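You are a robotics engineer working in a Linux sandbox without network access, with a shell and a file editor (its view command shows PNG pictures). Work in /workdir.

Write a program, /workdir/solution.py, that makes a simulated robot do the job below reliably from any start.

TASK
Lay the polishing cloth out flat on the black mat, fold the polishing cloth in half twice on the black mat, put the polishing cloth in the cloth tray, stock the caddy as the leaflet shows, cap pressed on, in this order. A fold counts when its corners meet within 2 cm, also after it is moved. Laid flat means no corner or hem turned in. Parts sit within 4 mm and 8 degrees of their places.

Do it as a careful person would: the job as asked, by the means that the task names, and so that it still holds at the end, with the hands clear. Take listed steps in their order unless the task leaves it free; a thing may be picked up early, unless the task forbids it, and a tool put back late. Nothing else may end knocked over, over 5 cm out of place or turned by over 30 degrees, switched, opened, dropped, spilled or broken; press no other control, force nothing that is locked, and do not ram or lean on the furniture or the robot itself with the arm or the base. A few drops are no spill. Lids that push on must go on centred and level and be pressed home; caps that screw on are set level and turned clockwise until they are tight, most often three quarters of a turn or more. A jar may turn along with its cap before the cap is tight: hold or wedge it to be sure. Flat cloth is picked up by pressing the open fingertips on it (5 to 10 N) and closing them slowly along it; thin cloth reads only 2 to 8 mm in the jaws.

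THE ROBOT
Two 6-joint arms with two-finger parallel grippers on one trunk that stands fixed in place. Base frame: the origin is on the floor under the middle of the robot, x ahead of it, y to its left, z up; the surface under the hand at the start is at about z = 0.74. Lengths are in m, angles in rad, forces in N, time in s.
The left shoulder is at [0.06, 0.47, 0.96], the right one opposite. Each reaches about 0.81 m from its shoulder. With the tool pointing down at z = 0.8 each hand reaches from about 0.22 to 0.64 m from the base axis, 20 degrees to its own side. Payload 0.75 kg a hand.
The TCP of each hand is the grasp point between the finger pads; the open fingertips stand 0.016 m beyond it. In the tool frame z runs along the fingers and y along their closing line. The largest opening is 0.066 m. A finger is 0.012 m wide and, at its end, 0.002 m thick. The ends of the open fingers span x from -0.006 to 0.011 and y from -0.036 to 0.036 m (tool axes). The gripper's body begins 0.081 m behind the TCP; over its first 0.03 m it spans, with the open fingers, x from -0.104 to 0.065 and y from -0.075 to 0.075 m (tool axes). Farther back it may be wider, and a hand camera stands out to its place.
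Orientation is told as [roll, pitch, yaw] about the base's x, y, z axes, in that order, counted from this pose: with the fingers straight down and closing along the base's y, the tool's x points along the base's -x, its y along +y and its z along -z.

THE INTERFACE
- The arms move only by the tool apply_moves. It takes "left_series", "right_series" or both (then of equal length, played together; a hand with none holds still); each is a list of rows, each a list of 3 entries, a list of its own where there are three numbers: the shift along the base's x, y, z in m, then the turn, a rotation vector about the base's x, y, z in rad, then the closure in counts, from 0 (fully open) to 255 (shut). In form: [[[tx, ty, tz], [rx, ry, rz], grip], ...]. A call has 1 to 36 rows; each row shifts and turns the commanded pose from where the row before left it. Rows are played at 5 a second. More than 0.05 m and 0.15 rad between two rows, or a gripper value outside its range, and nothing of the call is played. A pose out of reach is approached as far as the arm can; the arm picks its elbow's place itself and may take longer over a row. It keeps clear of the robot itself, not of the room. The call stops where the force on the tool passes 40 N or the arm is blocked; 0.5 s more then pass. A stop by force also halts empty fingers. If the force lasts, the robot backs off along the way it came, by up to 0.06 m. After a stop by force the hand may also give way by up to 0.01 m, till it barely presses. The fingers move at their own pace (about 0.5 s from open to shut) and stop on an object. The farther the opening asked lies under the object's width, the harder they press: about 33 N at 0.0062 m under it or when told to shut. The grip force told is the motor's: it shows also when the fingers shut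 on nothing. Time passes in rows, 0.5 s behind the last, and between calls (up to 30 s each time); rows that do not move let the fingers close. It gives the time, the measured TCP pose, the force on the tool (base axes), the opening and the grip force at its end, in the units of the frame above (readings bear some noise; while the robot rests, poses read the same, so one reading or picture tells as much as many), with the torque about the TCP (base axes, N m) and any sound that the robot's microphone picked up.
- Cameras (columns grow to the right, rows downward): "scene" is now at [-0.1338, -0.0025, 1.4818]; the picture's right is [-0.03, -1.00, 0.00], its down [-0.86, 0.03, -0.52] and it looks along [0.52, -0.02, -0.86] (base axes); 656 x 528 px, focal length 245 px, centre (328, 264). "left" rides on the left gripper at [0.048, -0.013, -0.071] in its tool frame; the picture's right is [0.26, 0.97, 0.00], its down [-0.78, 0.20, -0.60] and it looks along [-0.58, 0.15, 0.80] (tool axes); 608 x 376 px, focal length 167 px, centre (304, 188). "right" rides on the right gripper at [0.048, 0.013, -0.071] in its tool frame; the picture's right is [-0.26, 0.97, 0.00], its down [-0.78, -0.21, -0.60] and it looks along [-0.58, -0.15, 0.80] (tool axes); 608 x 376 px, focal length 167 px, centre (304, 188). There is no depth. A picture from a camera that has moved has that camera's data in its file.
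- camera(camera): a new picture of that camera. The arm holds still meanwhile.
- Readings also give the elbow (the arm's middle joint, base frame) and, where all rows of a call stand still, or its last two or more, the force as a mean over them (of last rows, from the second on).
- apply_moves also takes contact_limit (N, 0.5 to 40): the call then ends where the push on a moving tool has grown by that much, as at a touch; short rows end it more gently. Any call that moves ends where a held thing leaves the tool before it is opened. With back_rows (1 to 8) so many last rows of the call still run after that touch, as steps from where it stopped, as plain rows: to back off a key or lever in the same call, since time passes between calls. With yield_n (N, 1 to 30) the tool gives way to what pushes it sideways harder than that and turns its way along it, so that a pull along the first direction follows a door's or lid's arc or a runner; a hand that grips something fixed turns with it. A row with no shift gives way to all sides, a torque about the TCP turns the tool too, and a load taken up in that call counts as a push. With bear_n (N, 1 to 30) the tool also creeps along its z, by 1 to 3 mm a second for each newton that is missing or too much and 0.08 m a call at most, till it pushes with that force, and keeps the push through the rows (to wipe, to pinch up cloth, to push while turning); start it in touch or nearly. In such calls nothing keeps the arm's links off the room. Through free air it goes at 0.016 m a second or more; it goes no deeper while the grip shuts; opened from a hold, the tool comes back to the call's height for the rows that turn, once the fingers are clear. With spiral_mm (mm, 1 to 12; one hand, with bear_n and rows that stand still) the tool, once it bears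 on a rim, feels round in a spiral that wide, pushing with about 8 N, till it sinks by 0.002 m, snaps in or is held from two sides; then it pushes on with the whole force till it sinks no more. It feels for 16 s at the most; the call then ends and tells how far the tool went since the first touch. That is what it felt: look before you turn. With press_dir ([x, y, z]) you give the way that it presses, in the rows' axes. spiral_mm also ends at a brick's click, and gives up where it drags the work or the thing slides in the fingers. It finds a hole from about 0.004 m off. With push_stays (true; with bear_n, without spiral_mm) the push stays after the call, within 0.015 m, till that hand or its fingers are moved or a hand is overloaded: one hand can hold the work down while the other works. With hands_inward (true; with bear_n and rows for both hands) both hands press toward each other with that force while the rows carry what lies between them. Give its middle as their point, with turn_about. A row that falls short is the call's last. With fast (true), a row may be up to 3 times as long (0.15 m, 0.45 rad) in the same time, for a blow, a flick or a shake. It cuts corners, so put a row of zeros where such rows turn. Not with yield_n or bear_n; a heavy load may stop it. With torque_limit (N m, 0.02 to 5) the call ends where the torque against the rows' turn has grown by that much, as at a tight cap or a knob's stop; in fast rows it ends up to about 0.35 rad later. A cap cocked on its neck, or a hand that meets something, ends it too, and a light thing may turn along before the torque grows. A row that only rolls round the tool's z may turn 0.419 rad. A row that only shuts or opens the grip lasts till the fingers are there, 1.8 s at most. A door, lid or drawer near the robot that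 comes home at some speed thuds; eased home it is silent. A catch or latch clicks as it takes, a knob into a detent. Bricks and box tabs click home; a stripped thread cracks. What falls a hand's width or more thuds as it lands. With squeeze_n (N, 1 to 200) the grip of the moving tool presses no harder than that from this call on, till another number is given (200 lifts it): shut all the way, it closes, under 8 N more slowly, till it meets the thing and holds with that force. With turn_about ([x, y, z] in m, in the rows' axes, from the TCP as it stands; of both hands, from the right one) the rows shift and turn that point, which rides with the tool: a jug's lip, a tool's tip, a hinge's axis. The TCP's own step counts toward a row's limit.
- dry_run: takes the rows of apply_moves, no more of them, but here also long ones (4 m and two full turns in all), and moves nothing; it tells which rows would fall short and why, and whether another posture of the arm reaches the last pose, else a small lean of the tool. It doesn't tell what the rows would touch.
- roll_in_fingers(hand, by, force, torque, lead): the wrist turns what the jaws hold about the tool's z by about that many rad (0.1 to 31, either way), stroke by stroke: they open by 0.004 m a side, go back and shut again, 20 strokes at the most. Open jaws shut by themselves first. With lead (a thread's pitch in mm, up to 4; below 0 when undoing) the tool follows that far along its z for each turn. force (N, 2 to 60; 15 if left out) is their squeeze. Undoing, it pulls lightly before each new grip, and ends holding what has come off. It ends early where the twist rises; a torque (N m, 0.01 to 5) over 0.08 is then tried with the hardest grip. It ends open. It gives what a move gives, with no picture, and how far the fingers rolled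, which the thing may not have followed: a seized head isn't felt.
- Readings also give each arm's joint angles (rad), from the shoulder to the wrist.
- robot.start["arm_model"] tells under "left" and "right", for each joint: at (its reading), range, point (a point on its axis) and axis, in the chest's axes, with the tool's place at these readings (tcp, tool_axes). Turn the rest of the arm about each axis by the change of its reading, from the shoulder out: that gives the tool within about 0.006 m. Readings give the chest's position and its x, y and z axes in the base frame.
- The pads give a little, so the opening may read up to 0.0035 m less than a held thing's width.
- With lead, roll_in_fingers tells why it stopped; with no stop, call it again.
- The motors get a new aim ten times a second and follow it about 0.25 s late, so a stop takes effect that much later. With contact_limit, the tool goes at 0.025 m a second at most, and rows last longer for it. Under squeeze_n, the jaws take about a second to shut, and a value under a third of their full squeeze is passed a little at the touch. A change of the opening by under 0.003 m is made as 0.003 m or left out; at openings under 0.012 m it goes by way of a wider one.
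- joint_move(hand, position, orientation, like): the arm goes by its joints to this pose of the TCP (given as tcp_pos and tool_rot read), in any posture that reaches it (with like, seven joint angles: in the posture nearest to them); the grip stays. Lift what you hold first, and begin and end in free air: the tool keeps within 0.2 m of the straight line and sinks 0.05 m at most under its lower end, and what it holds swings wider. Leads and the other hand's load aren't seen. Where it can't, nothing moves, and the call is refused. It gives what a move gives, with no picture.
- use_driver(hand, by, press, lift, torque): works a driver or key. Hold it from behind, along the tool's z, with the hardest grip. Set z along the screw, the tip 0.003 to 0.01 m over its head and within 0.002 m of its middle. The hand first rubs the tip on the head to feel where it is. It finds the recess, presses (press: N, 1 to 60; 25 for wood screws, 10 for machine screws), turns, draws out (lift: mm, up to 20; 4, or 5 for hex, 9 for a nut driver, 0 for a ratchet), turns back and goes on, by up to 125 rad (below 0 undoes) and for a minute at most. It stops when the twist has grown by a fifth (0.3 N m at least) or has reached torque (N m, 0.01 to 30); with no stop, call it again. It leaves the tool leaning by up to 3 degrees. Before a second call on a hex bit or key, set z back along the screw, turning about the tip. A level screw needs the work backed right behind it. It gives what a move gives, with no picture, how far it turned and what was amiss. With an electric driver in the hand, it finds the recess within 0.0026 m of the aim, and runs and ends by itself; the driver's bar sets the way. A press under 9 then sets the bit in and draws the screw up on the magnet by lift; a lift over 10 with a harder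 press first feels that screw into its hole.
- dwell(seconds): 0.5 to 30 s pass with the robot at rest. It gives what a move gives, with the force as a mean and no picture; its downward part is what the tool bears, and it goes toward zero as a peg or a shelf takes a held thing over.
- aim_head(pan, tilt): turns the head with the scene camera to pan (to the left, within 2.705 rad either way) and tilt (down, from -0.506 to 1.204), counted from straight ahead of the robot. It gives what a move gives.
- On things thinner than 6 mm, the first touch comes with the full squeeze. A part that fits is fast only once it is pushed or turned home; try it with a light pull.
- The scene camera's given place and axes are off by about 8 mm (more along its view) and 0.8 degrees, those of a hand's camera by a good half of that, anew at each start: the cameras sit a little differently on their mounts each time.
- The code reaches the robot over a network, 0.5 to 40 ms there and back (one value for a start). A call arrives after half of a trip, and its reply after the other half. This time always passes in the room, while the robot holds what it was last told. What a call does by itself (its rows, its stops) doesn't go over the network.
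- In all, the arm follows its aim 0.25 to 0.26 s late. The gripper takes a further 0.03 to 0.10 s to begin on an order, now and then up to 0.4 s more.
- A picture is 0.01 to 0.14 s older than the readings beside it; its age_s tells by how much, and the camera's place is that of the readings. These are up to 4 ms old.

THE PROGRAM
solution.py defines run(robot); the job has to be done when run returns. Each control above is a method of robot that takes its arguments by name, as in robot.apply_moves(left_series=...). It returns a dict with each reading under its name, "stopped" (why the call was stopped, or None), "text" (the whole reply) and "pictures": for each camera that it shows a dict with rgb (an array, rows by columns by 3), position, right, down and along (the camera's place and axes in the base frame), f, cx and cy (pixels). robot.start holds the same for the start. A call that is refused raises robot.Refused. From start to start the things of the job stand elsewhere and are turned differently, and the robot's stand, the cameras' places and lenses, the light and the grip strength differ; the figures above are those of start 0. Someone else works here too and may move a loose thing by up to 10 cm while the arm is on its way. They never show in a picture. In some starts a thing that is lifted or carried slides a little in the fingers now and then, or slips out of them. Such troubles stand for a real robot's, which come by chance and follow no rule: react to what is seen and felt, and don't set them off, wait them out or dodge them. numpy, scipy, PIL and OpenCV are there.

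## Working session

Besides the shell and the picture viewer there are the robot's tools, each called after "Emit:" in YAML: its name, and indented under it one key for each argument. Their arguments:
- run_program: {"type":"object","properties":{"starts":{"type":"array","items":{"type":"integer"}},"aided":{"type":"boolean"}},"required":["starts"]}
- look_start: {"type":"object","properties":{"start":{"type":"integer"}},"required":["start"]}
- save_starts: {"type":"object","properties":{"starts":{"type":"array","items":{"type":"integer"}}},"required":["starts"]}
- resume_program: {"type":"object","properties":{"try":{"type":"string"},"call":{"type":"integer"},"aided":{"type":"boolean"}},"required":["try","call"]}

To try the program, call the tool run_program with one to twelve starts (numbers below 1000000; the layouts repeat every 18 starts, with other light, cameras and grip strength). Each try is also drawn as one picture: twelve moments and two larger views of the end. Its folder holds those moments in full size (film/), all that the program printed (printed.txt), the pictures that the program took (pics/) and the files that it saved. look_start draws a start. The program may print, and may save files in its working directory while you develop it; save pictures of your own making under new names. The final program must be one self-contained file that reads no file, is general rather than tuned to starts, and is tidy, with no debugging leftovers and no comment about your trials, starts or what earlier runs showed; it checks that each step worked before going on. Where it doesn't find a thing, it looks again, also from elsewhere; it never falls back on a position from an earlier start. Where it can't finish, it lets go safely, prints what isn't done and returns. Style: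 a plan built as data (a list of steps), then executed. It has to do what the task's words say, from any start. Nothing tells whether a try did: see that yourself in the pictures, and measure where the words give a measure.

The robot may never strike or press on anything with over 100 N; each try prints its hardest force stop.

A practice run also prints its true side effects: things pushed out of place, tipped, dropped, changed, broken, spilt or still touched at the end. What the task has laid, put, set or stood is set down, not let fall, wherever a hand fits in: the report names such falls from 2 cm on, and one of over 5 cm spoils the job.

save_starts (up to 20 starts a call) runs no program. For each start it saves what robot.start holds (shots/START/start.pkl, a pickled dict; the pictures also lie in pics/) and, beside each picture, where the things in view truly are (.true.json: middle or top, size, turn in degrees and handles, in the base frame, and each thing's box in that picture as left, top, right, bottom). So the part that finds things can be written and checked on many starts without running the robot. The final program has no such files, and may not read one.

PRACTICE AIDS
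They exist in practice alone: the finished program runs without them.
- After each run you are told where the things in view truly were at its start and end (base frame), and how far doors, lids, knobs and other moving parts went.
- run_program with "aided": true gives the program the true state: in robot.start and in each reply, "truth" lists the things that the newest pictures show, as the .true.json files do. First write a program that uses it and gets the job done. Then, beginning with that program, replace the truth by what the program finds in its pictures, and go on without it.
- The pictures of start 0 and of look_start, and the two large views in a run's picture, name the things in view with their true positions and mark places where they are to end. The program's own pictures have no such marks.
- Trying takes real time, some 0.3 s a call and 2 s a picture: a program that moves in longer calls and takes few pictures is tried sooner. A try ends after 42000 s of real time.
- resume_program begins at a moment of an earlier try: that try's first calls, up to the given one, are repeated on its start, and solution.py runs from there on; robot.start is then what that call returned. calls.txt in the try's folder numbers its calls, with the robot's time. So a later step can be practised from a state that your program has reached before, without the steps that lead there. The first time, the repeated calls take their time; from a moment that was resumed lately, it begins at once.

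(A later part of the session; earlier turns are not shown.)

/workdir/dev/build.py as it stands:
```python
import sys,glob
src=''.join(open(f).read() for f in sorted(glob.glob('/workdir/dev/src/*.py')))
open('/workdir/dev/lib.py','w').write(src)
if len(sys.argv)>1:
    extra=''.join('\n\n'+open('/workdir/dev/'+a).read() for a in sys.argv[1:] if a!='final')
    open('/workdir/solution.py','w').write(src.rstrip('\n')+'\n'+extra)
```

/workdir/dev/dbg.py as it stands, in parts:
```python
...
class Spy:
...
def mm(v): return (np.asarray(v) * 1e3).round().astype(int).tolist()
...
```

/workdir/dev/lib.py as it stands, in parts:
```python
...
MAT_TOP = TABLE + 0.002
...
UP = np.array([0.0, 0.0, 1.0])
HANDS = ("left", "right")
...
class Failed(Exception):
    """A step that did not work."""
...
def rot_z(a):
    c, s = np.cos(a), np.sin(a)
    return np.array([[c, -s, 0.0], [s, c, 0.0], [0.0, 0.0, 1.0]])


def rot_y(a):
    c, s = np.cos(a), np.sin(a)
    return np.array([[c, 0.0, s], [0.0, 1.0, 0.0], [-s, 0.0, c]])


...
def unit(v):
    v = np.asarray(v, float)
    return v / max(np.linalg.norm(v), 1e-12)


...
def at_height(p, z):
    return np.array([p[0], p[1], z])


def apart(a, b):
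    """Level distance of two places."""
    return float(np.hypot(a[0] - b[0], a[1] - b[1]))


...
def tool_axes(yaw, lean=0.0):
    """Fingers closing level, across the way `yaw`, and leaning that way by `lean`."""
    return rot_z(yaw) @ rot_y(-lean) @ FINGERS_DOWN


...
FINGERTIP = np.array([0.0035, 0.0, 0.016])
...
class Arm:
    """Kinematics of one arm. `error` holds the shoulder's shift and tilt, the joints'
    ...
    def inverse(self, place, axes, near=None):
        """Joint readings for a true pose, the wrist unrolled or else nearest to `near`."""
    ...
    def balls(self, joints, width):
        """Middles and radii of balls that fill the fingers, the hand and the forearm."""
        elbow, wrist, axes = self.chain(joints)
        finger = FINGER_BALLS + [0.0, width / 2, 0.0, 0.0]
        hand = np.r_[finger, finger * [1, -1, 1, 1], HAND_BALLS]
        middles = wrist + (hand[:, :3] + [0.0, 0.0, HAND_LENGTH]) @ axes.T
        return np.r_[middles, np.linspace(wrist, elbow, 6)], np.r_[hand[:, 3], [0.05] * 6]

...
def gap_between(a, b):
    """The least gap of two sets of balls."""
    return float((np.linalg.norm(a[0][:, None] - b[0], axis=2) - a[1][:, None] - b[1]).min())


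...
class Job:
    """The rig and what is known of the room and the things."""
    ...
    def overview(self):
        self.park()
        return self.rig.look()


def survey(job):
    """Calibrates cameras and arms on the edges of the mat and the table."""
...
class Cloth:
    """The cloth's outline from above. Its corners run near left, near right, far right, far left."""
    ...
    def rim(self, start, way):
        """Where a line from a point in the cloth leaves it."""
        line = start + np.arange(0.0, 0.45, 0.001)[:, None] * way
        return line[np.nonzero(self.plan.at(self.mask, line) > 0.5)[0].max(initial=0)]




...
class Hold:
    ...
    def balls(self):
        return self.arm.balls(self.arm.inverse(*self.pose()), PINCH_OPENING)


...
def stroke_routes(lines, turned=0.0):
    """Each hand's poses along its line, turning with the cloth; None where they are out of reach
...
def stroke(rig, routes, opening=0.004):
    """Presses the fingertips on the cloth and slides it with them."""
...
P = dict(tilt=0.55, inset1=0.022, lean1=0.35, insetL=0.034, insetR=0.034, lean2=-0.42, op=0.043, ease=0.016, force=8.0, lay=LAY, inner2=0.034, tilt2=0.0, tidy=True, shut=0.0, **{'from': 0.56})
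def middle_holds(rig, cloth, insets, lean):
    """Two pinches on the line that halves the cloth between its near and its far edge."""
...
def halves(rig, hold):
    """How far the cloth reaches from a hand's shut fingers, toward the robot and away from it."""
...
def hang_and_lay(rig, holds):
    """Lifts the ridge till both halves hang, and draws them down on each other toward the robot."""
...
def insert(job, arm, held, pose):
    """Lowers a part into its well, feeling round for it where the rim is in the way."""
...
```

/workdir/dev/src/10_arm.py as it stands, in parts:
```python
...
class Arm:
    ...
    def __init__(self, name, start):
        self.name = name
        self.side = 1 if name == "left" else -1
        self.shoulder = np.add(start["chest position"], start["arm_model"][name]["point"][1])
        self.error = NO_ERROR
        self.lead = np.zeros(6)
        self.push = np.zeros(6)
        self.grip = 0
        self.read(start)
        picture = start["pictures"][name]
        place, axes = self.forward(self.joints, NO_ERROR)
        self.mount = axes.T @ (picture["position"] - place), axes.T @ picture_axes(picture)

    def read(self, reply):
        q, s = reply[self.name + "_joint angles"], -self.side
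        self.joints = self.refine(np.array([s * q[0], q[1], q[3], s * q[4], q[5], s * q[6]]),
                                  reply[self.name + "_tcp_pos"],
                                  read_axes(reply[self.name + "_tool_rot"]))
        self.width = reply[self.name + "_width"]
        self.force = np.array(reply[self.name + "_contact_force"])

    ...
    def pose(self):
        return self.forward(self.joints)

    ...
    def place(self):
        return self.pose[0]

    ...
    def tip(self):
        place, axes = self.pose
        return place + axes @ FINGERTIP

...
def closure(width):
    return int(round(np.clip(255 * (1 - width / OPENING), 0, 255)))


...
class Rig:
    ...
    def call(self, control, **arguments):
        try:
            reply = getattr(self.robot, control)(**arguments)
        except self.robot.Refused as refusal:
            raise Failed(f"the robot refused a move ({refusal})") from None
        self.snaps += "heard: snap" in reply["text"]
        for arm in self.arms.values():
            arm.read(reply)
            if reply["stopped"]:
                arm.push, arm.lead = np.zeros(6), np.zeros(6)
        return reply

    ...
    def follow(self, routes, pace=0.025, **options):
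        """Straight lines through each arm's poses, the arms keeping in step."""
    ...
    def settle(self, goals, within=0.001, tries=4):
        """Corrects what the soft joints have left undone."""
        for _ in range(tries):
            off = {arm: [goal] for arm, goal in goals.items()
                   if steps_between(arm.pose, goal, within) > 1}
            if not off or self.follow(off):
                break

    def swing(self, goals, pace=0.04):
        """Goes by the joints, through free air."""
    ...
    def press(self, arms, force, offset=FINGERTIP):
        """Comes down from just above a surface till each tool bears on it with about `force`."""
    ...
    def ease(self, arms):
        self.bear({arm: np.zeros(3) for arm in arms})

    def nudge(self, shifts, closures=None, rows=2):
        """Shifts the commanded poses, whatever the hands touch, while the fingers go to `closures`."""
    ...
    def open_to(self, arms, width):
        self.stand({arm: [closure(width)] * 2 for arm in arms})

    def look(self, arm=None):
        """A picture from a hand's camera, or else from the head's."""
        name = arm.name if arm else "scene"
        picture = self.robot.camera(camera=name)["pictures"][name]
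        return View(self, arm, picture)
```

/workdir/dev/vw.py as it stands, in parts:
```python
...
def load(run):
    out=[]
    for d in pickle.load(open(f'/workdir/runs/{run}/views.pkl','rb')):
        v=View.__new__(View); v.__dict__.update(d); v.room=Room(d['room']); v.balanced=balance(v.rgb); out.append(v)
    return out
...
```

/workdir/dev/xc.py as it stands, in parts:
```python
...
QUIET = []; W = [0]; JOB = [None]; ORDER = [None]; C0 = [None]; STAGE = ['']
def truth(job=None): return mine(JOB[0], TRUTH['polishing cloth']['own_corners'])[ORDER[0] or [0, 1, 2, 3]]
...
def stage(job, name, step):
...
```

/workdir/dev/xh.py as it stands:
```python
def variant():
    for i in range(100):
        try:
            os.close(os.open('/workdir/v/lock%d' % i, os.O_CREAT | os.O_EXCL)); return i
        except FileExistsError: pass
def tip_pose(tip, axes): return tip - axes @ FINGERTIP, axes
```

```bash
cd /workdir; python3 - <<'E'
p='dev/src/10_arm.py'; s=open(p).read()
s=s.replace('''self.snaps += "heard: snap" in reply["text"]''','''self.snaps += "snap" in reply["text"].partition("heard:")[2].partition("\\n")[0]''')
open(p,'w').write(s)
E
for r in runs/084_* runs/085_*; do echo "== $r $(grep -h '^V' $r/printed.txt)"; grep -v "^V\|^turn\|^f1" $r/printed.txt | cut -c1-110; done | head -230
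```

```text
== runs/084_start127 
{}
flat c73
  aim [[-4, 4, 1], [-3, -4, 2]]
  w [3.7, 2.2]
  halves [[132, 136], [135, 131]] w [3.7, 2.2]
 gather low 13 -16 top 11 -16
 hang x -12 -12 7 16 y 3 10 -9 -5 z 30 24 25 32 worst 33
f2 c148 free x -11 3 5 3 y 2 8 -9 -2 WORST 20
face c163 free x -10 4 3 2 y 4 8 -9 -2 WORST 18
  wedge [380, -119, 745] 3.0
 picked x -9 4 4 0 y 4 8 -9 -3 worst 18
 laid x -2 0 1 1 y 2 9 -9 -3 worst 18
tray c184 free x -2 0 1 1 y 2 9 -9 -3 WORST 18
== runs/084_start129 
{}
flat c77
  aim [[-3, 4, 1], [0, 0, 2]]
  w [3.4, 2.0]
  halves [[130, 136], [138, 132]] w [3.4, 2.0]
 gather low 15 -15 top 12 -16
 hang x -13 -13 11 15 y 5 11 -8 -7 z 31 25 27 34 worst 34
f2 c159 free x -12 3 6 2 y 0 8 -5 -4 WORST 19
face c174 free x -12 4 5 2 y 1 8 -5 -3 WORST 18
  wedge [378, -113, 745] 6.4
 picked x -10 6 6 -1 y 2 8 -6 -4 worst 18
 laid x -4 7 7 -9 y 1 8 -6 -3 worst 20
tray c192 free x -5 6 7 -8 y 2 8 -6 -3 WORST 19
== runs/084_start131 
{'ease': 0.008, 'force': 12}
flat c83
  aim [[0, 2, 1], [-2, -2, 2]]
   [call 137 stopped: stopped in row 6 (right hand): the held thing left the tool; the commanded pose is now t
  w [7.5, 9.0]
   [call 140 stopped: stopped in row 2 (left hand): the held thing left the tool; the commanded pose is now th
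  w [4.1, 2.3]
  halves [[127, 133], [123, 132]] w [4.1, 2.3]
 gather low 15 -15 top 32 -19
 hang x -10 -9 -2 21 y 10 12 -12 -11 z 41 22 28 34 worst 40
f2 c161 free x -19 8 6 6 y 7 11 -10 -7 WORST 31
face c174 free x -16 10 4 3 y 10 9 -11 -7 WORST 30
  wedge [383, -119, 745] 7.8
 picked x -16 10 4 1 y 10 8 -11 -8 worst 29
 laid x -14 9 7 -1 y 5 9 -9 -4 worst 25
tray c195 free x -15 8 7 -1 y 5 9 -9 -5 WORST 26
== runs/084_start132 
{'ease': 0}
flat c76
  aim [[-3, 3, 2], [-2, -2, 3]]
  w [3.4, 1.7]
  halves [[131, 131], [132, 131]] w [3.4, 1.7]
 gather low 9 -22 top 10 -26
 hang x -11 -10 6 16 y 5 13 -8 -9 z 35 34 34 40 worst 35
f2 c151 free x -12 3 5 5 y 5 10 -9 -7 WORST 22
face c162 free x -12 4 4 4 y 6 11 -9 -7 WORST 23
  wedge [352, -118, 745] 6.1
 picked x -8 7 5 -3 y 7 9 -10 -5 worst 21
 laid x 0 3 2 -5 y 4 8 -10 -3 worst 18
tray c182 free x -1 3 2 -5 y 4 8 -10 -2 WORST 18
== runs/084_start133 
{'ease': 0}
flat c85
  aim [[-1, 1, 2], [-4, -5, 2]]
   [call 141 stopped: stopped in row 8 (right hand): the held thing left the tool; the commanded pose is now t
  w [4.3, 3.0]
  halves [[129, 135], [126, 130]] w [4.3, 3.0]
 gather low 17 -16 top 32 -17
 hang x -20 -16 16 19 y 17 15 -16 -15 z 45 25 30 37 worst 51
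f2 c161 free x -20 6 6 7 y 13 8 -13 -9 WORST 36
face c177 free x -18 7 5 5 y 14 7 -13 -9 WORST 35
  wedge [362, -126, 745] 3.0
 picked x -13 11 8 -6 y 12 5 -14 -4 worst 33
 laid x -13 6 7 -1 y 7 9 -10 -6 worst 26
tray c196 free x -13 6 8 -1 y 7 9 -10 -6 WORST 27
== runs/084_start134 
{'ease': 0.008, 'force': 12}
flat c78
  aim [[-3, 4, 2], [-1, -2, 2]]
   [call 135 stopped: stopped in row 6 (left hand): the held thing left the tool; the commanded pose is now th
  w [7.5, 8.2]
  w [2.0, 2.0]
  halves [[138, 199], [138, 199]] w [2.0, 2.0]
 gather low 5 -10 top 9 -21
 hang x 8 -81 53 21 y 74 -76 -66 68 z 30 1 1 34 worst 180
f2 c159 free x -33 5 48 -21 y 80 -82 -63 65 WORST 166
== runs/084_start135 
{'ease': 0.008, 'force': 12}
flat c78
  aim [[-3, 3, 1], [-2, -3, 2]]
   [call 130 stopped: stopped in row 5 (right hand): the held thing left the tool; the commanded pose is now t
  w [7.2, 8.0]
  w [4.0, 1.8]
  halves [[132, 135], [137, 145]] w [4.0, 1.8]
 gather low 14 -20 top 13 -20
 hang x -19 -19 15 23 y 3 7 0 -9 z 35 30 34 36 worst 44
f2 c153 free x -13 3 4 6 y 1 6 -1 -5 WORST 19
face c164 free x -13 4 4 5 y 3 4 -2 -6 WORST 20
  wedge [413, -117, 745] 4.0
 picked x -12 5 4 3 y 3 4 -2 -5 worst 17
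 laid x -8 4 2 1 y 2 4 -2 -5 worst 13
tray c185 free x -8 4 2 1 y 2 4 -1 -4 WORST 13
== runs/084_start136 
{'op': 0.05, 'force': 12, 'shut': 0.003}
flat c70
  aim [[-1, 1, 1], [-3, -3, 2]]
  w [9.4, 2.8]
  halves [[129, 133], [136, 134]] w [9.4, 2.8]
 gather low 11 -19 top 20 -20
 hang x 9 -67 27 30 y 74 -68 -51 45 z 45 1 1 32 worst 167
f2 c149 free x -37 7 45 -15 y 99 -54 -119 75 WORST 233
== runs/084_start137 
{'op': 0.05, 'force': 12, 'shut': 0.003}
flat c98
  aim [[-3, 4, 1], [-1, -2, 2]]
   [call 156 stopped: stopped in row 6 (left hand): the held thing left the tool; the commanded pose is now th
  w [3.8, 3.8]
  halves [[131, 131], [127, 137]] w [3.8, 2.8]
 gather low 13 -17 top 26 -38
 hang x -27 -10 17 20 y -17 16 -3 4 z 48 22 23 42 worst 52
f2 c178 free x -35 14 14 7 y -41 24 4 13 WORST 82
== runs/084_start138 
{'op': 0.05, 'force': 12, 'shut': 0.003}
flat c83
  aim [[-2, 3, 1], [-1, -4, 2]]
   [call 140 stopped: stopped in row 7 (left hand): the held thing left the tool; the commanded pose is now th
  w [3.8, 4.2]
  halves [[129, 130], [125, 134]] w [3.8, 2.9]
 gather low 20 -14 top 29 -26
 hang x -6 -2 7 1 y -24 5 0 20 z 48 30 35 52 worst 45
f2 c161 free x -12 7 10 -6 y -60 19 9 31 WORST 91
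== runs/084_start139 
{}
flat c80
  aim [[-5, 4, 0], [-1, -4, 2]]
  w [3.5, 1.8]
  halves [[131, 134], [138, 137]] w [3.5, 1.8]
 gather low 12 -21 top 11 -23
 hang x -15 -15 9 20 y 1 3 -4 0 z 34 27 31 38 worst 37
f2 c153 free x -11 2 6 3 y 1 5 -4 -1 WORST 17
face c163 free x -10 4 4 2 y 2 5 -5 -1 WORST 16
   [call 168 stopped: stopped in row 6 (right hand): the held thing left the tool; the commanded pose is now t
  wedge [419, -115, 745] 3.2
 picked x -9 5 6 -3 y 2 5 -5 -2 worst 17
 laid x -6 6 5 -6 y 2 4 -6 0 worst 14
tray c180 free x -6 6 6 -7 y 2 4 -6 1 WORST 15
== runs/084_start141 
{'ease': 0}
flat c82
  aim [[0, 2, 2], [-3, -3, 3]]
  w [7.7, 2.2]
  halves [[128, 136], [125, 199]] w [5.3, 2.0]
 gather low 16 -17 top 26 -17
 hang x -13 -10 10 14 y 5 10 -5 -11 z 42 27 30 36 worst 33
f2 c158 free x -15 5 6 4 y -1 1 0 -1 WORST 22
face c169 free x -16 6 6 3 y -1 1 1 -1 WORST 22
  wedge [393, -115, 745] 2.9
 picked x -15 7 8 0 y 1 1 0 -1 worst 22
 laid x -9 9 6 -6 y 2 0 -5 3 worst 18
tray c186 free x -9 8 6 -6 y 2 0 -5 3 WORST 17
== runs/085_start144 V 3
  halves 131 135 135 132 w 3.5 2.0
 gather low 13 -16 top 9 -17
 hang x -13 -14 1 26 y 8 6 -8 -6 z 29 22 24 35 worst 43
f2 c165 free x -8 3 6 -1 y 4 5 -6 -3 WORST 18
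 picked x -8 4 6 -3 y 6 4 -8 -3 worst 20
tidy c195 free x -7 5 5 -2 y 6 4 -8 -2 WORST 19
 picked x -7 5 4 -3 y 7 4 -8 -2 worst 19
tray c212 free x -5 4 3 -2 y 6 3 -8 -2 WORST 17
== runs/085_start145 V 0
  halves 130 132 138 128 w 3.5 2.0
 gather low 10 -23 top 29 -25
  halves 115 127 119 132 w 3.3 2.4
 gather low 25 -28 top 21 -25
  halves 116 128 125 130 w 8.4 3.1
 gather low 10 -8 top 12 -8
  halves 116 126 124 132 w 3.1 8.4
 gather low 23 -15 top 26 -17
 hang x -16 -10 10 16 y 3 0 -5 1 z 59 35 38 42 worst 36
f2 c237 free x -26 6 9 11 y 7 4 -8 -3 WORST 39
 picked x -19 8 6 5 y 16 1 -10 -8 worst 35
tidy c268 free x -20 8 7 5 y 14 2 -10 -7 WORST 36
 picked x -19 9 8 3 y 13 2 -10 -6 worst 35
tray c289 free x -15 8 7 1 y 8 3 -8 -3 WORST 27
== runs/085_start147 V 1
  halves 132 135 138 132 w 3.5 2.0
 gather low 14 -18 top 14 -20
 hang x -11 -12 9 13 y 3 9 -7 -6 z 33 26 26 33 worst 30
f2 c152 free x -14 2 9 3 y 1 11 -6 -5 WORST 23
 picked x -9 9 10 -10 y 3 8 -9 -2 worst 23
tidy c185 free x -8 10 11 -13 y 4 9 -9 -5 WORST 29
 picked x -7 11 12 -16 y 4 9 -8 -6 worst 32
tray c204 free x -5 12 13 -19 y 1 9 -7 -3 WORST 34
== runs/085_start149 V 2
  halves 131 133 127 132 w 3.7 3.1
 gather low 17 -15 top 15 -17
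  halves 132 136 130 130 w 4.8 3.1
 gather low 14 -13 top 11 -12
 hang x -11 -9 9 11 y 6 8 -9 -5 z 23 19 24 29 worst 25
f2 c175 free x -7 0 5 3 y 1 8 -6 -4 WORST 15
 picked x -5 4 3 -2 y 4 7 -8 -2 worst 15
tidy c208 free x -4 5 2 -2 y 4 6 -8 -2 WORST 14
 picked x -1 9 5 -13 y -1 1 -14 13 worst 32
tray c229 free x 4 7 9 -20 y -3 4 -10 10 WORST 35
== runs/085_start150 V 0
  halves 133 134 127 131 w 3.9 2.2
 gather low 12 -17 top 10 -17
  halves 131 133 125 131 w 4.6 3.0
 gather low 8 -13 top 11 -12
  halves 131 133 128 134 w 3.3 8.9
 gather low 12 -14 top 14 -14
  halves 126 130 129 134 w 3.1 8.1
 gather low 12 -19 top 21 -26
 hang x -17 -8 12 12 y -14 13 -3 5 z 42 23 26 38 worst 35
f2 c227 free x -18 10 10 -1 y -33 13 7 12 WORST 54
== runs/085_start151 V 2
  halves 136 133 140 136 w 1.9 1.9
 gather low 10 -11 top 14 -19
  halves 124 133 125 134 w 2.5 3.1
 gather low 12 -5 top 15 -32
  halves 129 124 125 136 w 2.8 3.7
 gather low 5 -23 top 13 -20
  halves 126 129 128 133 w 2.8 8.7
 gather low 4 -22 top 4 -22
 hang x -7 -1 0 7 y -5 -2 -2 9 z 45 27 36 59 worst 35
f2 c245 free x -14 13 10 -9 y -6 -5 -1 11 WORST 27
 picked x -13 13 10 -10 y -3 -5 -3 11 worst 28
tidy c273 free x -12 14 10 -11 y -3 -4 -3 10 WORST 28
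 picked x -10 15 11 -15 y -3 -4 -4 10 worst 32
tray c291 free x -7 13 9 -14 y -3 -3 -5 10 WORST 29
== runs/085_start152 V 2
```

```bash
cd /workdir; grep -n "aim" dev/x3[4-8].py dev/xc.py | head; nproc; free -g | head -2; for r in runs/085_start15[2-9] runs/085_start16*; do echo "== $r $(grep -h '^V' $r/printed.txt)"; grep -v "^V\|^turn\|^f1" $r/printed.txt | cut -c1-110 | head -2;  grep "^f2" $r/printed.txt; done; grep -h "aim" runs/079*/printed.txt runs/08[0-3]*/printed.txt | head -30
```

```text
dev/x34.py:25:    rig.press(low, force); print('aim', [mm(h.arm.tip - h.point) for h in holds], 'op %.1f' % (L.width * 1e3))
dev/x35.py:39:    rig.press(low, 8); print('aim', [mm(h.arm.tip - h.point) for h in holds])
2
               total        used        free      shared  buff/cache   available
Mem:               3           0           3           0           0           3
== runs/085_start152 V 2
  halves 131 134 133 133 w 3.4 2.2
 gather low 14 -15 top 12 -15
f2 c161 free x -11 5 6 1 y 6 8 -8 -5 WORST 22
== runs/085_start153 V 0
  halves 132 129 138 134 w 3.2 2.0
 gather low 18 -18 top 35 -34
f2 c159 free x -37 14 19 5 y -29 16 1 13 WORST 67
== runs/085_start154 V 1
  halves 132 134 123 143 w 3.2 1.9
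 gather low 14 -14 top 11 -16
f2 c242 free x -33 18 22 -6 y 20 -28 -18 26 WORST 71
== runs/085_start156 V 1
  halves 149 141 141 132 w 2.0 1.8
 gather low -7 -4 top 9 -13
f2 c252 free x -36 36 22 -21 y 45 -37 -50 41 WORST 112
== runs/085_start158 V 3
  halves 132 135 137 142 w 3.4 1.8
 gather low 18 -17 top 14 -21
f2 c161 free x -11 7 3 1 y -9 -3 4 9 WORST 22
== runs/085_start161 V 3
  halves 128 136 139 132 w 2.2 1.9
 gather low 24 -6 top 32 -18
f2 c274 free x -11 -26 53 -15 y 61 -42 -102 83 WORST 197
  aim [[-2, 6, 3], [-2, -2, 4]]
  aim [[-3, 3, 1], [-5, -6, 2]]
  aim [[-2, 4, 3], [-2, -2, 4]]
  aim [[-3, 4, 1], [-3, -3, 2]]
  aim [[-3, 3, 3], [-4, -3, 5]]
  aim [[0, 3, 1], [-5, -3, 3]]
  aim [[-1, 3, 3], [1, 0, 5]]
  aim [[-3, 4, 2], [-3, -3, 2]]
  aim [[-4, 2, 3], [-1, -1, 4]]
  aim [[-2, 3, 1], [-4, -4, 2]]
  aim [[-2, 2, 3], [-1, -2, 5]]
  aim [[-2, 5, 1], [-4, -4, 2]]
  aim [[-3, 3, 3], [-3, -2, 5]]
  aim [[-4, 5, 1], [-1, -4, 2]]
  aim [[-2, 3, 3], [-2, -2, 4]]
  aim [[-4, 4, 2], [-3, -3, 2]]
  aim [[-4, 4, 3], [0, 0, 4]]
  aim [[-5, 3, 3], [0, -2, 4]]
  aim [[-3, 2, 3], [-3, -2, 4]]
```

```bash
cd /workdir; cat dev/x35.py; ls runs/085_start144 runs/085_start144/pics | head -60
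```

```text
def report(job, cl, on_mat): pass
def truth(job): return mine(job, TRUTH['polishing cloth']['own_corners'])
X, Y = np.eye(3)[:2]
def trace(job, tag, way=-X):
    job.rig.look(); c = truth(job)[[2, 1, 0, 3]]; d = c - c.mean(0)
    w = max(np.linalg.norm(a - b) for a in c for b in c)
    print(tag, 'len', mm(d @ -way), 'lat', mm(d @ np.cross(UP, way)), 'z', mm(c[:, 2] - MAT_TOP), 'worst', mm(w)); return w
def moved(job, c0, tag):
    job.rig.look(); c = truth(job); d = c - c0; r = job.rig
    print(tag, 'low', mm(d[[0, 1], :2]), 'top', mm(d[[3, 2], :2]), 'w %.1f %.1f' % (r.left.width * 1e3, r.right.width * 1e3)); return d
def top_view(job, arm, point, height=.2):
    axes = tool_axes(arm.outward(point), -.55)
    place = at_height(point, MAT_TOP + height) - axes @ arm.mount[0]
    job.rig.swing({arm: arm.within_reach(place, axes, 0 * UP)}); job.rig.call('dwell', seconds=.5)
    return job.rig.look(arm)
SETS = [(.034, .034, 0), (.034, .006, 0), (.034, .045, 0)]
def main(robot):
    V = variant(); li, ri, _ = SETS[V]
    job = load_state(robot, '/workdir/runs/050_start5/state138.pkl'); rig = job.rig; L, R = rig.left, rig.right
    cl = Cloth(job.overview(), job.room); c0 = truth(job); nl, nr, fr, fl = cl.corners
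    along = unit(at_height(fl + fr - nl - nr, 0)); across = np.cross(UP, along)
    if V == 0:
        for k, p in enumerate((nr, (nr + fr) / 2, fr)):
            v = top_view(job, R, p + .03 * across); pl = Plan(v, MAT_TOP + .003, (.24, -.15), (.62, .12), .0005); cv2.imwrite('top%d.png' % k, pl.rgb[::-1, ::-1, ::-1])
        job.park()
    edge = {a: at_height(cl.rim(at_height(cl.centre, MAT_TOP) - a.side * .03 * across, a.side * across), MAT_TOP + .002) for a in (L, R)}
    pts = {}
    for a, inset in ((L, li), (R, ri)):
        p = edge[a] - a.side * max(inset, .034) * across
        ends = [(cl.rim(p, s * along) - p) @ along for s in (-1, 1)]; print(a.name, mm(p), 'ends', mm(ends))
        pts[a] = edge[a] - a.side * inset * across + (np.mean(ends) - (.001 if a is L else .003)) * along
    print('pts', [mm(p) for p in pts.values()], 'truth mid', mm(c0.mean(0)))
    holds = [Hold(a, pts[a], a.side * np.pi / 2 + bearing(along), -.42) for a in (L, R)]
    ax = {h.arm: tool_axes(h.yaw, h.lean) for h in holds}
    L.grip = R.grip = closure(.043)
    rig.swing({h.arm: (h.pose(.05)[0] + h.arm.side * .02 * Y, ax[h.arm]) for h in holds})
    low = {h.arm: h.pose(.008) for h in holds}
    rig.follow({a: [p] for a, p in low.items()}, .018); rig.settle(low, .0007, 4)
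    rig.press(low, 8); print('aim', [mm(h.arm.tip - h.point) for h in holds])
    rig.nudge({a: 0 * UP for a in low}, closure(.016), rows=6); rig.stand({a: [a.grip] * 2 for a in low}); moved(job, c0, 'half'); rig.ease(low)
    rig.nudge({a: 0 * UP for a in low}, 255, rows=7); rig.stand({a: [255] * 2 for a in low}); rig.ease(low); d = moved(job, c0, 'pinch'); rig.look(L); rig.look(R)
    if d[0, 0] - d[1, 0] < .015: return
    def go(points, pace): carry(rig, {a: [(p + spokes[a], ax[a]) for p in points] for a in (L, R)}, pace)
    middle = (L.tip + R.tip) / 2; spokes = {a: at_height(a.tip - middle, 0) + a.side * .003 * Y for a in (L, R)}
    P = lambda x, z, y=middle[1]: np.array([x, y, MAT_TOP + z / 1e3])
    go([P(middle[0], 175), P(.56, 170)], .02); rig.call('dwell', seconds=1); trace(job, 'hang'); save_state(job)
    go([P(.56 - b / 1e3, z) for b, z in ((5, 150), (60, 132), (120, 112), (170, 85), (220, 48), (260, 16))], .015)
    rig.open_to([L, R], .03)
    job.park(); trace(job, 'free'); save_state(job)
runs/085_start144:
calls.txt
film
film.png
pics
printed.txt
solution.py
state115.pkl
state127.pkl
state165.pkl
state176.pkl
state195.pkl
state212.pkl
state83.pkl

runs/085_start144/pics:
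000_left.json
000_left.png
000_right.json
000_right.png
000_scene.json
000_scene.png
003_scene.json
003_scene.png
006_left.json
006_left.png
007_right.json
007_right.png
011_left.json
011_left.png
012_right.json
012_right.png
015_left.json
015_left.png
016_right.json
016_right.png
020_left.json
020_left.png
021_right.json
021_right.png
025_left.json
025_left.png
026_right.json
026_right.png
029_left.json
029_left.png
030_right.json
030_right.png
034_left.json
034_left.png
035_right.json
035_right.png
039_left.json
039_left.png
040_right.json
040_right.png
042_scene.json
042_scene.png
072_scene.json
072_scene.png
```

```bash
cd /workdir; for s in 144 145 147 149 150 151 152 153 154 156 158 161; do echo "$s $(grep -h '^turn' runs/085_start$s/printed.txt)"; done; cat dev/cz.py; ls runs/085_start151/pics | grep png | tail -32 | tr '\n' ' '
```

```text
144 turn c127 free L [6, 2] R [3, 0] len [298, 296]
145 turn c124 free L [4, -3] R [3, 1] len [300, 299]
147 turn c118 free L [5, -4] R [5, 1] len [302, 302]
149 turn c113 free L [4, -4] R [3, -1] len [302, 301]
150 turn c117 free L [4, -4] R [2, -1] len [302, 300]
151 turn c132 free L [5, -5] R [4, 2] len [302, 301]
152 turn c128 free L [3, 2] R [2, 3] len [301, 300]
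153 turn c124 free L [6, -1] R [4, 1] len [302, 300]
154 turn c128 free L [5, -2] R [5, -4] len [300, 300]
156 turn c141 free L [6, -3] R [-1, 5] len [299, 292]
158 turn c127 free L [6, -1] R [5, 1] len [303, 302]
161 turn c161 free L [7, 1] R [5, 0] len [298, 296]
# cz.py RUN[,RUN] side cols cx cy w : crop of hand pictures (turned upright) about cx,cy, width w
import sys,glob,cv2,numpy as np,os
cols=int(sys.argv[3]);cx,cy,w=map(int,sys.argv[4:7]);h=w*2//3
fs=[f for r in sys.argv[1].split(',') for f in sorted(glob.glob(f'/workdir/runs/{r}/pics/*{sys.argv[2]}.png'),key=lambda f:int(os.path.basename(f).split('_')[0]))]
if len(sys.argv)>7: fs=[f for f in fs if int(sys.argv[7])<=int(os.path.basename(f).split('_')[0])<=int(sys.argv[8])]
W=min(460,1800//cols);ims=[]
for f in fs:
    im=np.ascontiguousarray(cv2.imread(f)[::-1,::-1][max(0,cy-h//2):cy+h//2,max(0,cx-w//2):cx+w//2]); im=cv2.resize(im,(W,W*2//3),interpolation=cv2.INTER_CUBIC)
    cv2.putText(im,os.path.basename(f)[:5],(4,16),0,0.5,(0,0,255),2);ims.append(im)
while len(ims)%cols: ims.append(ims[0]*0)
cv2.imwrite('/workdir/v/a.png',np.vstack([np.hstack(ims[i:i+cols]) for i in range(0,len(ims),cols)]));print(len(fs))
109_scene.png 127_left.png 128_right.png 144_scene.png 145_scene.png 158_scene.png 159_scene.png 177_left.png 178_right.png 179_scene.png 190_scene.png 208_left.png 209_right.png 210_scene.png 218_scene.png 234_left.png 235_right.png 236_scene.png 244_scene.png 260_left.png 261_right.png 262_scene.png 269_scene.png 279_scene.png 280_scene.png 288_scene.png 289_scene.png 301_scene.png 308_scene.png 309_scene.png 318_scene.png 326_scene.png 
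```

```bash
cd /workdir; cat > dev/sv.py <<'E'
# sv.py cols x0 x1 y0 y1 RUN:call ... : top views from scene pictures at or after the call
import sys,glob,json,os,cv2,numpy as np
cols=int(sys.argv[1]); x0,x1,y0,y1=map(float,sys.argv[2:6]); ims=[]
for a in sys.argv[6:]:
    r,c=a.split(':'); r=glob.glob(f'/workdir/runs/{r}')[0]
    f=min((f for f in glob.glob(r+'/pics/*_scene.png') if int(os.path.basename(f).split('_')[0])>=int(c)),key=lambda f:int(os.path.basename(f).split('_')[0]))
    j=json.load(open(f[:-4]+'.json')); im=cv2.imread(f)
    step=(y1-y0)/(1500//cols)
    X,Y=np.meshgrid(np.arange(x1,x0,-step),np.arange(y1,y0,-step),indexing='ij'); P=np.dstack([X,Y,X*0+.745])-j['position']
    c3=P@np.array([j['right'],j['down'],j['along']]).T; f_=j.get('f',j.get('focal'))
    px=(c3[...,:2]/c3[...,2:]*f_+[j['cx']-.5,j['cy']-.5]).astype(np.float32)
    o=cv2.remap(im,px,None,cv2.INTER_CUBIC); cv2.putText(o,os.path.basename(r)[-3:]+':'+os.path.basename(f)[:3],(4,16),0,.5,(0,0,255),2); ims.append(o)
while len(ims)%cols: ims.append(ims[0]*0)
cv2.imwrite('/workdir/v/a.png',np.vstack([np.hstack(ims[i:i+cols]) for i in range(0,len(ims),cols)]))
E
python3 dev/sv.py 6 .24 .64 -.15 .11 085_start144:126 085_start147:117 085_start152:127 085_start158:126 085_start149:112 085_start150:116 085_start151:131 085_start156:140 085_start161:160 085_start153:123 085_start145:123 085_start154:127
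```

```text
(no output)
```

View /workdir/v/a.png

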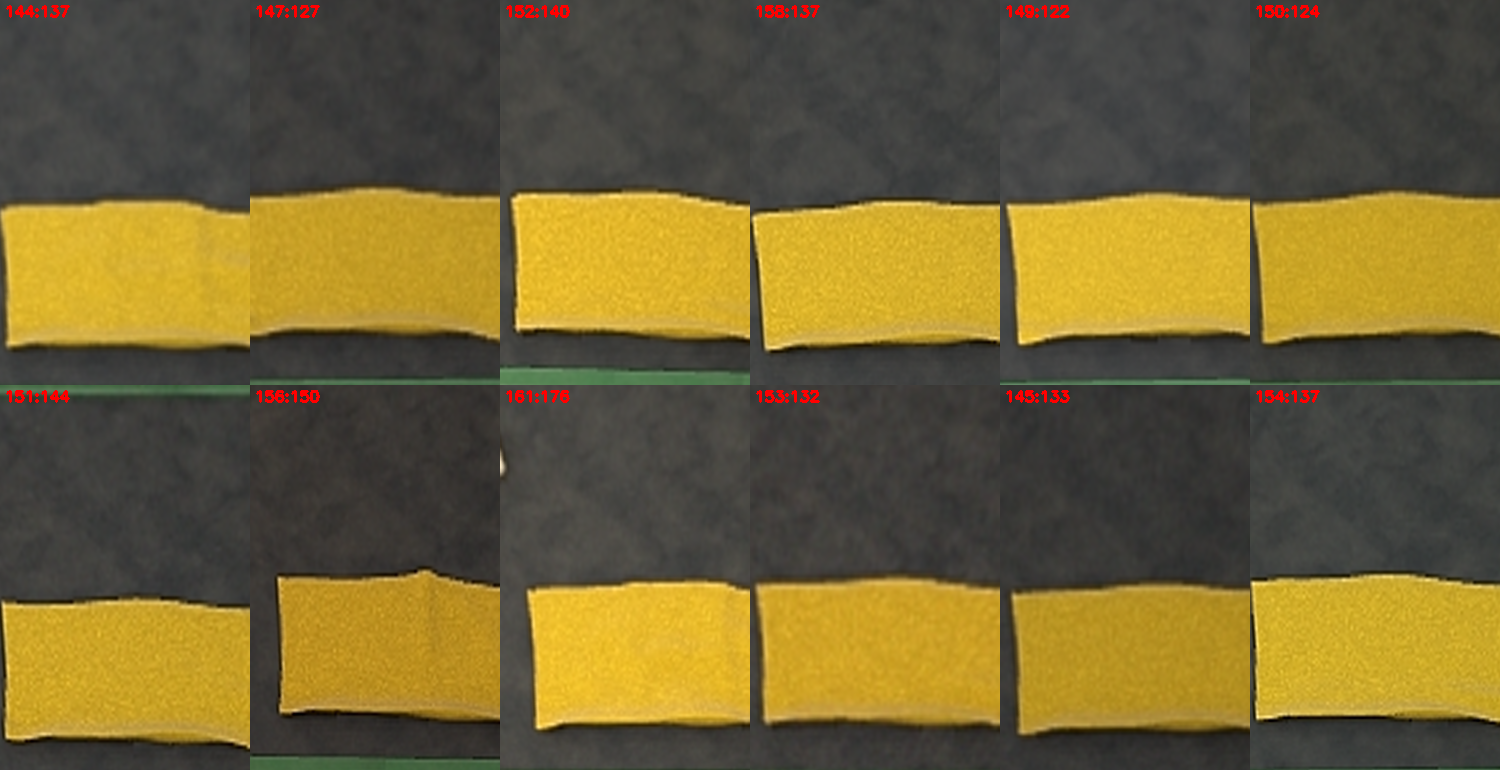

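```bash
cd /workdir; a=""; for s in 144 147 152 158 149 150 151 156 161 153 145 154; do n=$(ls runs/085_start$s/pics | grep left.png | sed 's/_.*//' | awk '$1>45' | sed -n 2p); p=$(ls runs/085_start$s/pics | grep scene.png | sed 's/_.*//' | awk -v n=$n '$1+0<n+0-3' | tail -1); a="$a 085_start$s:$((10#$p))"; done; echo $a; python3 dev/sv.py 6 .25 .63 -.17 .11 $a
```

```text
085_start144:152 085_start147:142 085_start152:153 085_start158:153 085_start149:136 085_start150:141 085_start151:159 085_start156:168 085_start161:190 085_start153:150 085_start145:149 085_start154:153
```

View /workdir/v/a.png

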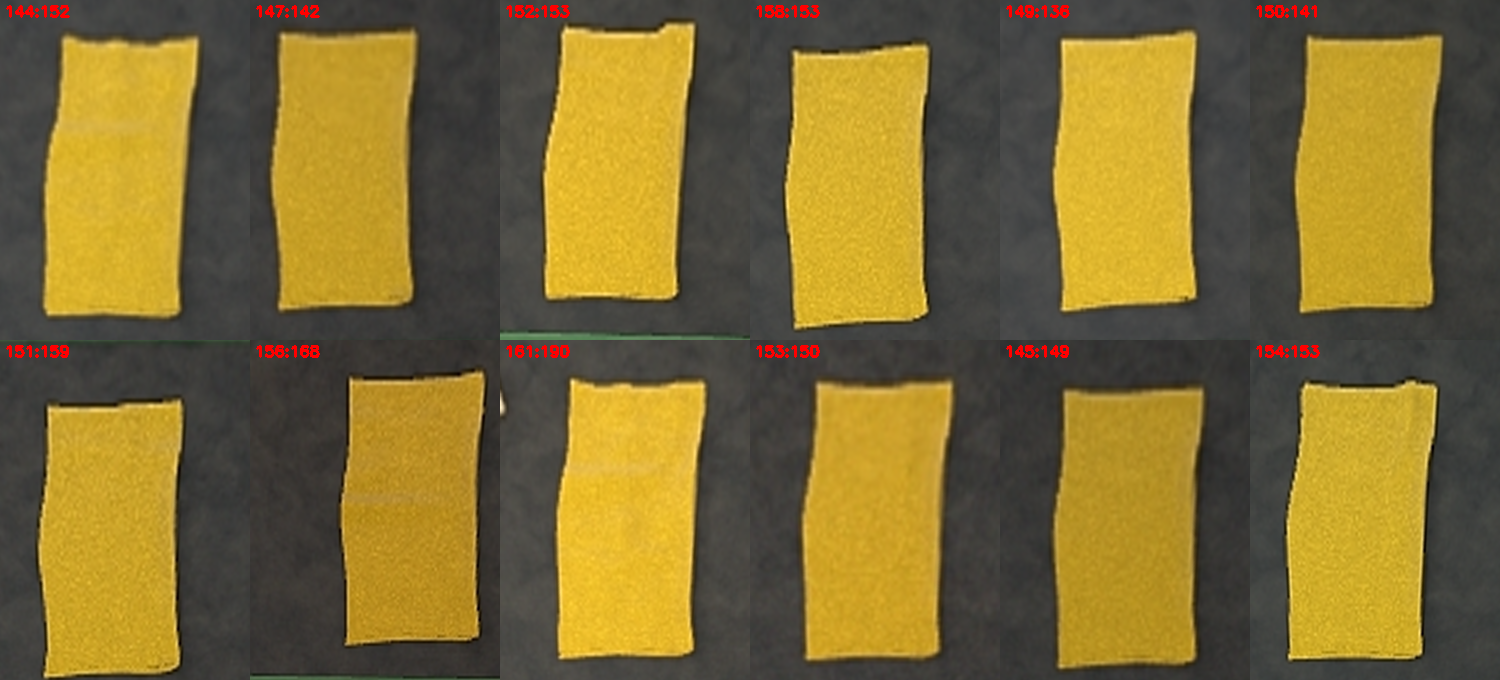

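```bash
cd /workdir
python3 dev/build.py; cat > dev/q2.py <<'E'
import sys,pickle; sys.path.insert(0,'/workdir/dev')
from lib import *
np.set_printoptions(precision=2,suppress=True,linewidth=170)
st=pickle.load(open('/workdir/shots/0/start.pkl','rb'))
A=[Arm(h,st) for h in HANDS]
for ym in (-.03,):
 for lean in (-.42,-.3):
  for x,z in ((.60,.168),(.56,.168),(.5,.132),(.44,.112),(.39,.085),(.34,.048)):
    out=[]
    for tilt in (.55,.75,.95,1.15,1.35):
        r=[];B=[]
        for a in A:
            ax=rot_y(-tilt)@tool_axes(a.side*np.pi/2,lean)
            p=np.array([x,ym+a.side*.042,MAT_TOP+z])-ax@FINGERTIP
            q=a.inverse(p,ax)
            r.append('   none   ' if q is None else '%5.2f/%5.2f'%(q[3],q[4])); B.append(None if q is None else a.balls(q,0.003))
        g=gap_between(*B) if None not in B else np.nan
        low=min((b[0][:,2]-b[1]).min() for b in B)-MAT_TOP if None not in B else np.nan
        out.append(' '.join(r)+' g%3.0f'%(g*1e3))
    print(lean,x,' | '.join(out))
E
python3 dev/q2.py
```

```text
-0.42 0.6 -0.01/ 0.81  0.10/ 0.66 g 28 |  0.24/ 0.50 -0.14/ 0.37 g 28 |  0.87/ 0.29    none    gnan | -1.28/-0.33  0.82/-0.32 g 28 | -0.81/-0.53  0.54/-0.58 g 28
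-0.42 0.56  0.04/ 0.68  0.06/ 0.56 g 28 |  0.38/ 0.42 -0.30/ 0.30 g 28 |    none    -1.56/ 0.20 gnan | -1.16/-0.40  0.80/-0.40 g 28 | -0.81/-0.62  0.58/-0.66 g 28
-0.42 0.5  0.17/ 0.47 -0.05/ 0.36 g 28 |  0.81/ 0.30    none    gnan | -1.44/-0.35  1.03/-0.32 g 28 | -0.99/-0.56  0.74/-0.58 g 28 | -0.80/-0.79  0.62/-0.85 g 28
-0.42 0.44  0.40/ 0.35 -0.35/ 0.24 g 28 |  1.26/ 0.31  1.49/-0.23 g 28 | -1.26/-0.46  0.95/-0.46 g 28 | -1.00/-0.69  0.79/-0.73 g 28 | -0.86/-0.93  0.71/-1.00 g 28
-0.42 0.39    none    -0.98/ 0.17 gnan | -1.56/-0.36  1.18/-0.34 g 28 | -1.19/-0.57  0.93/-0.59 g 28 | -1.02/-0.81  0.84/-0.86 g 28 | -0.92/-1.04  0.79/-1.12 g 28
-0.42 0.34  1.26/ 0.27  1.35/-0.22 g 28 | -1.35/-0.45  1.03/-0.47 g 28 | -1.15/-0.68  0.94/-0.73 g 28 | -1.06/-0.92  0.92/-0.99 g 28 | -1.00/-1.15  0.90/-1.23 g 28
-0.3 0.6  0.14/ 1.00 -0.10/ 0.78 g  3 |  0.41/ 0.66 -0.40/ 0.50 g  3 |  0.90/ 0.47    none    gnan | -1.56/-0.47  1.23/-0.42 g  3 | -1.09/-0.61  0.84/-0.63 g  3
-0.3 0.56  0.19/ 0.84 -0.15/ 0.69 g  3 |  0.52/ 0.59 -0.54/ 0.45 g  3 |    none    -1.30/ 0.36 gnan | -1.45/-0.52  1.17/-0.49 g  3 | -1.06/-0.69  0.85/-0.71 g  3
-0.3 0.5  0.32/ 0.63 -0.30/ 0.50 g  3 |  0.81/ 0.49    none    gnan |  1.42/ 0.49  1.44/-0.43 g  3 | -1.28/-0.64  1.04/-0.64 g  3 | -1.03/-0.85  0.85/-0.88 g  3
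-0.3 0.44  0.49/ 0.53 -0.52/ 0.41 g  3 |  1.06/ 0.48 -1.27/ 0.38 g  3 | -1.57/-0.57  1.32/-0.53 g  3 | -1.25/-0.76  1.06/-0.77 g  3 | -1.07/-0.97  0.92/-1.02 g  3
-0.3 0.39    none       none    gnan |  1.26/ 0.50 -1.52/ 0.43 g  3 | -1.48/-0.65  1.26/-0.64 g  3 | -1.26/-0.85  1.09/-0.88 g  3 | -1.12/-1.07  1.00/-1.13 g  3
-0.3 0.34  0.95/ 0.43 -1.21/ 0.33 g  3 |  1.44/ 0.54  1.43/-0.51 g  3 | -1.43/-0.73  1.23/-0.75 g  3 | -1.29/-0.95  1.14/-0.99 g  3 | -1.19/-1.17  1.10/-1.22 g  3
```

```bash
cd /workdir; cat > dev/x39.py <<'E'
X, Y = np.eye(3)[:2]
def turn2(job, back, grow):
    cloth = Cloth(job.overview(), job.room, MAT_TOP + 0.004)
    start, goal = at_height(cloth.centre, MAT_TOP), job.room.mat + [-0.02, 0.03, 0.0]
    spokes = np.array([0.02, 0.12, 0.0]), np.array([0.03, -0.11, 0.0])
    total = np.pi / 2 - cloth.yaw
    S = [(s, s * (total + 0.03 + back)) for s in np.linspace(0, 1, 10)] + ([(1, total + 0.03 + back / 2), (1, total + 0.0)] if back else [])
    routes = stroke_routes({arm: [start + s * (goal - start) + rot_z(cloth.yaw + a) @ spoke * (1 + grow * s) for s, a in S]
                            for arm, spoke in zip(job.rig.arms.values(), spokes)}, total)
    if not routes: raise Failed("the halved cloth is out of reach")
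    stroke(job.rig, routes)
def stretch(job, cloth, inset=.035, pull=.008):
    rig = job.rig; c = cloth.corners; along = unit(at_height(c[3] - c[0], 0))
    far, near = at_height(c[3] - .03 * along - inset * cloth.leftward, MAT_TOP), at_height(c[0] + .03 * along - inset * cloth.leftward, MAT_TOP)
    routes = stroke_routes({rig.left: np.linspace(far, far + pull * along, 3), rig.right: np.linspace(near, near - pull * along, 3)})
    if not routes: raise Failed('stretch out of reach')
    stroke(rig, routes)
def shape(cloth):
    nl, nr, fr, fl = cloth.corners; rows = at_height(nl - nr + fl - fr, 0); across = unit(rows); along = -np.cross(UP, across)
    mid = at_height(cloth.centre, MAT_TOP + .004); s = [cloth.rim(mid + k * along, -across) @ across for k in (-.125, 0, .125)]
    c = truth()
    return 'spine %+d %+d' % tuple(mm([s[0] - s[1], s[2] - s[1]])) + ' off %d %d len %d %d' % (*mm([(c[3] - c[0]) @ along, (c[2] - c[1]) @ along]), *mm([apart(c[0], c[1]), apart(c[2], c[3])]))
def ridge2(rig, holds, lift):
    arms = [hold.arm for hold in holds]
    for arm in arms: arm.grip = closure(.043)
    rig.swing({h.arm: (h.pose(0.05)[0] + [0.0, 0.02 * h.arm.side, 0.0], h.pose()[1]) for h in holds})
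    low = {hold.arm: hold.pose(0.007) for hold in holds}
    rig.follow({arm: [pose] for arm, pose in low.items()}, 0.018)
    rig.settle(low, 0.0007, 4)
    rig.press(arms, 8.0); z0 = [a.tip[2] for a in arms]
    rig.nudge(dict.fromkeys(arms, 0 * UP), closure(.016), 6); rig.open_to(arms, .016)
    rig.ease(arms)
    if lift: rig.follow({a: [(at_height(a.place, a.place[2] + z + lift - a.tip[2]), a.pose[1])] for a, z in zip(arms, z0)})
    dz = [a.tip[2] - z for a, z in zip(arms, z0)]
    rig.nudge(dict.fromkeys(arms, 0 * UP), 255, 7); rig.open_to(arms, 0); rig.ease(arms)
    return dz
def attempt(job, cloth, insets, lift):
    rig = job.rig; holds = middle_holds(rig, cloth, insets, -.42)
    for h in holds: h.point = h.point + .0025 * cloth.ahead
    c0 = truth(); sh = shape(cloth); dz = ridge2(rig, holds, lift)
    lengths = np.array([halves(rig, hold) for hold in holds]); rig.look(); c = truth(); t = rig.left.tip
    print(' ', sh, '| dz', *mm(dz), '| low', *mm([t[0] - c[0, 0], c[1, 0] - t[0]]), 'top', *mm([t[0] - c[3, 0], c[2, 0] - t[0]]), 'w %.1f %.1f' % (rig.left.width * 1e3, rig.right.width * 1e3), 'h', *mm(lengths.ravel()))
    return holds
def main(robot):
    V = variant(); lift = (0, .003)[V % 2]; insets = ((.034, .034), (.042, .026))[V // 2 % 2]; back = (0, .12, .06)[V // 4 % 3]
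    print('V', V, 'lift', lift, insets, 'back', back); QUIET.extend(['f1', 'turn'])
    job = JOB[0] = Job(Spy(robot)); survey(job); rig = job.rig
    stage(job, 'flat', lay_flat); stage(job, 'f1', fold_once); stage(job, 'turn', lambda j: turn2(j, back, .05)); STAGE[0] = 'f2'
    for k in range(2):
        cloth = Cloth(job.overview(), job.room, MAT_TOP + .004)
        holds = attempt(job, cloth, insets, lift)
        if k == 0:
            rig.press(rig.arms.values(), 5.0); rig.nudge(dict.fromkeys(rig.arms.values(), 0 * UP), closure(.056), rows=6); rig.ease(rig.arms.values())
            cloth = Cloth(job.overview(), job.room, MAT_TOP + .004); print(' ', shape(cloth), '(spread)')
            stretch(job, cloth)
    stage(job, 'f2', lambda j: hang_and_lay(rig, holds))
E
python3 dev/build.py dbg.py xh.py xc.py x39.py; rm -f v/lock*
```

```text
(no output)
```

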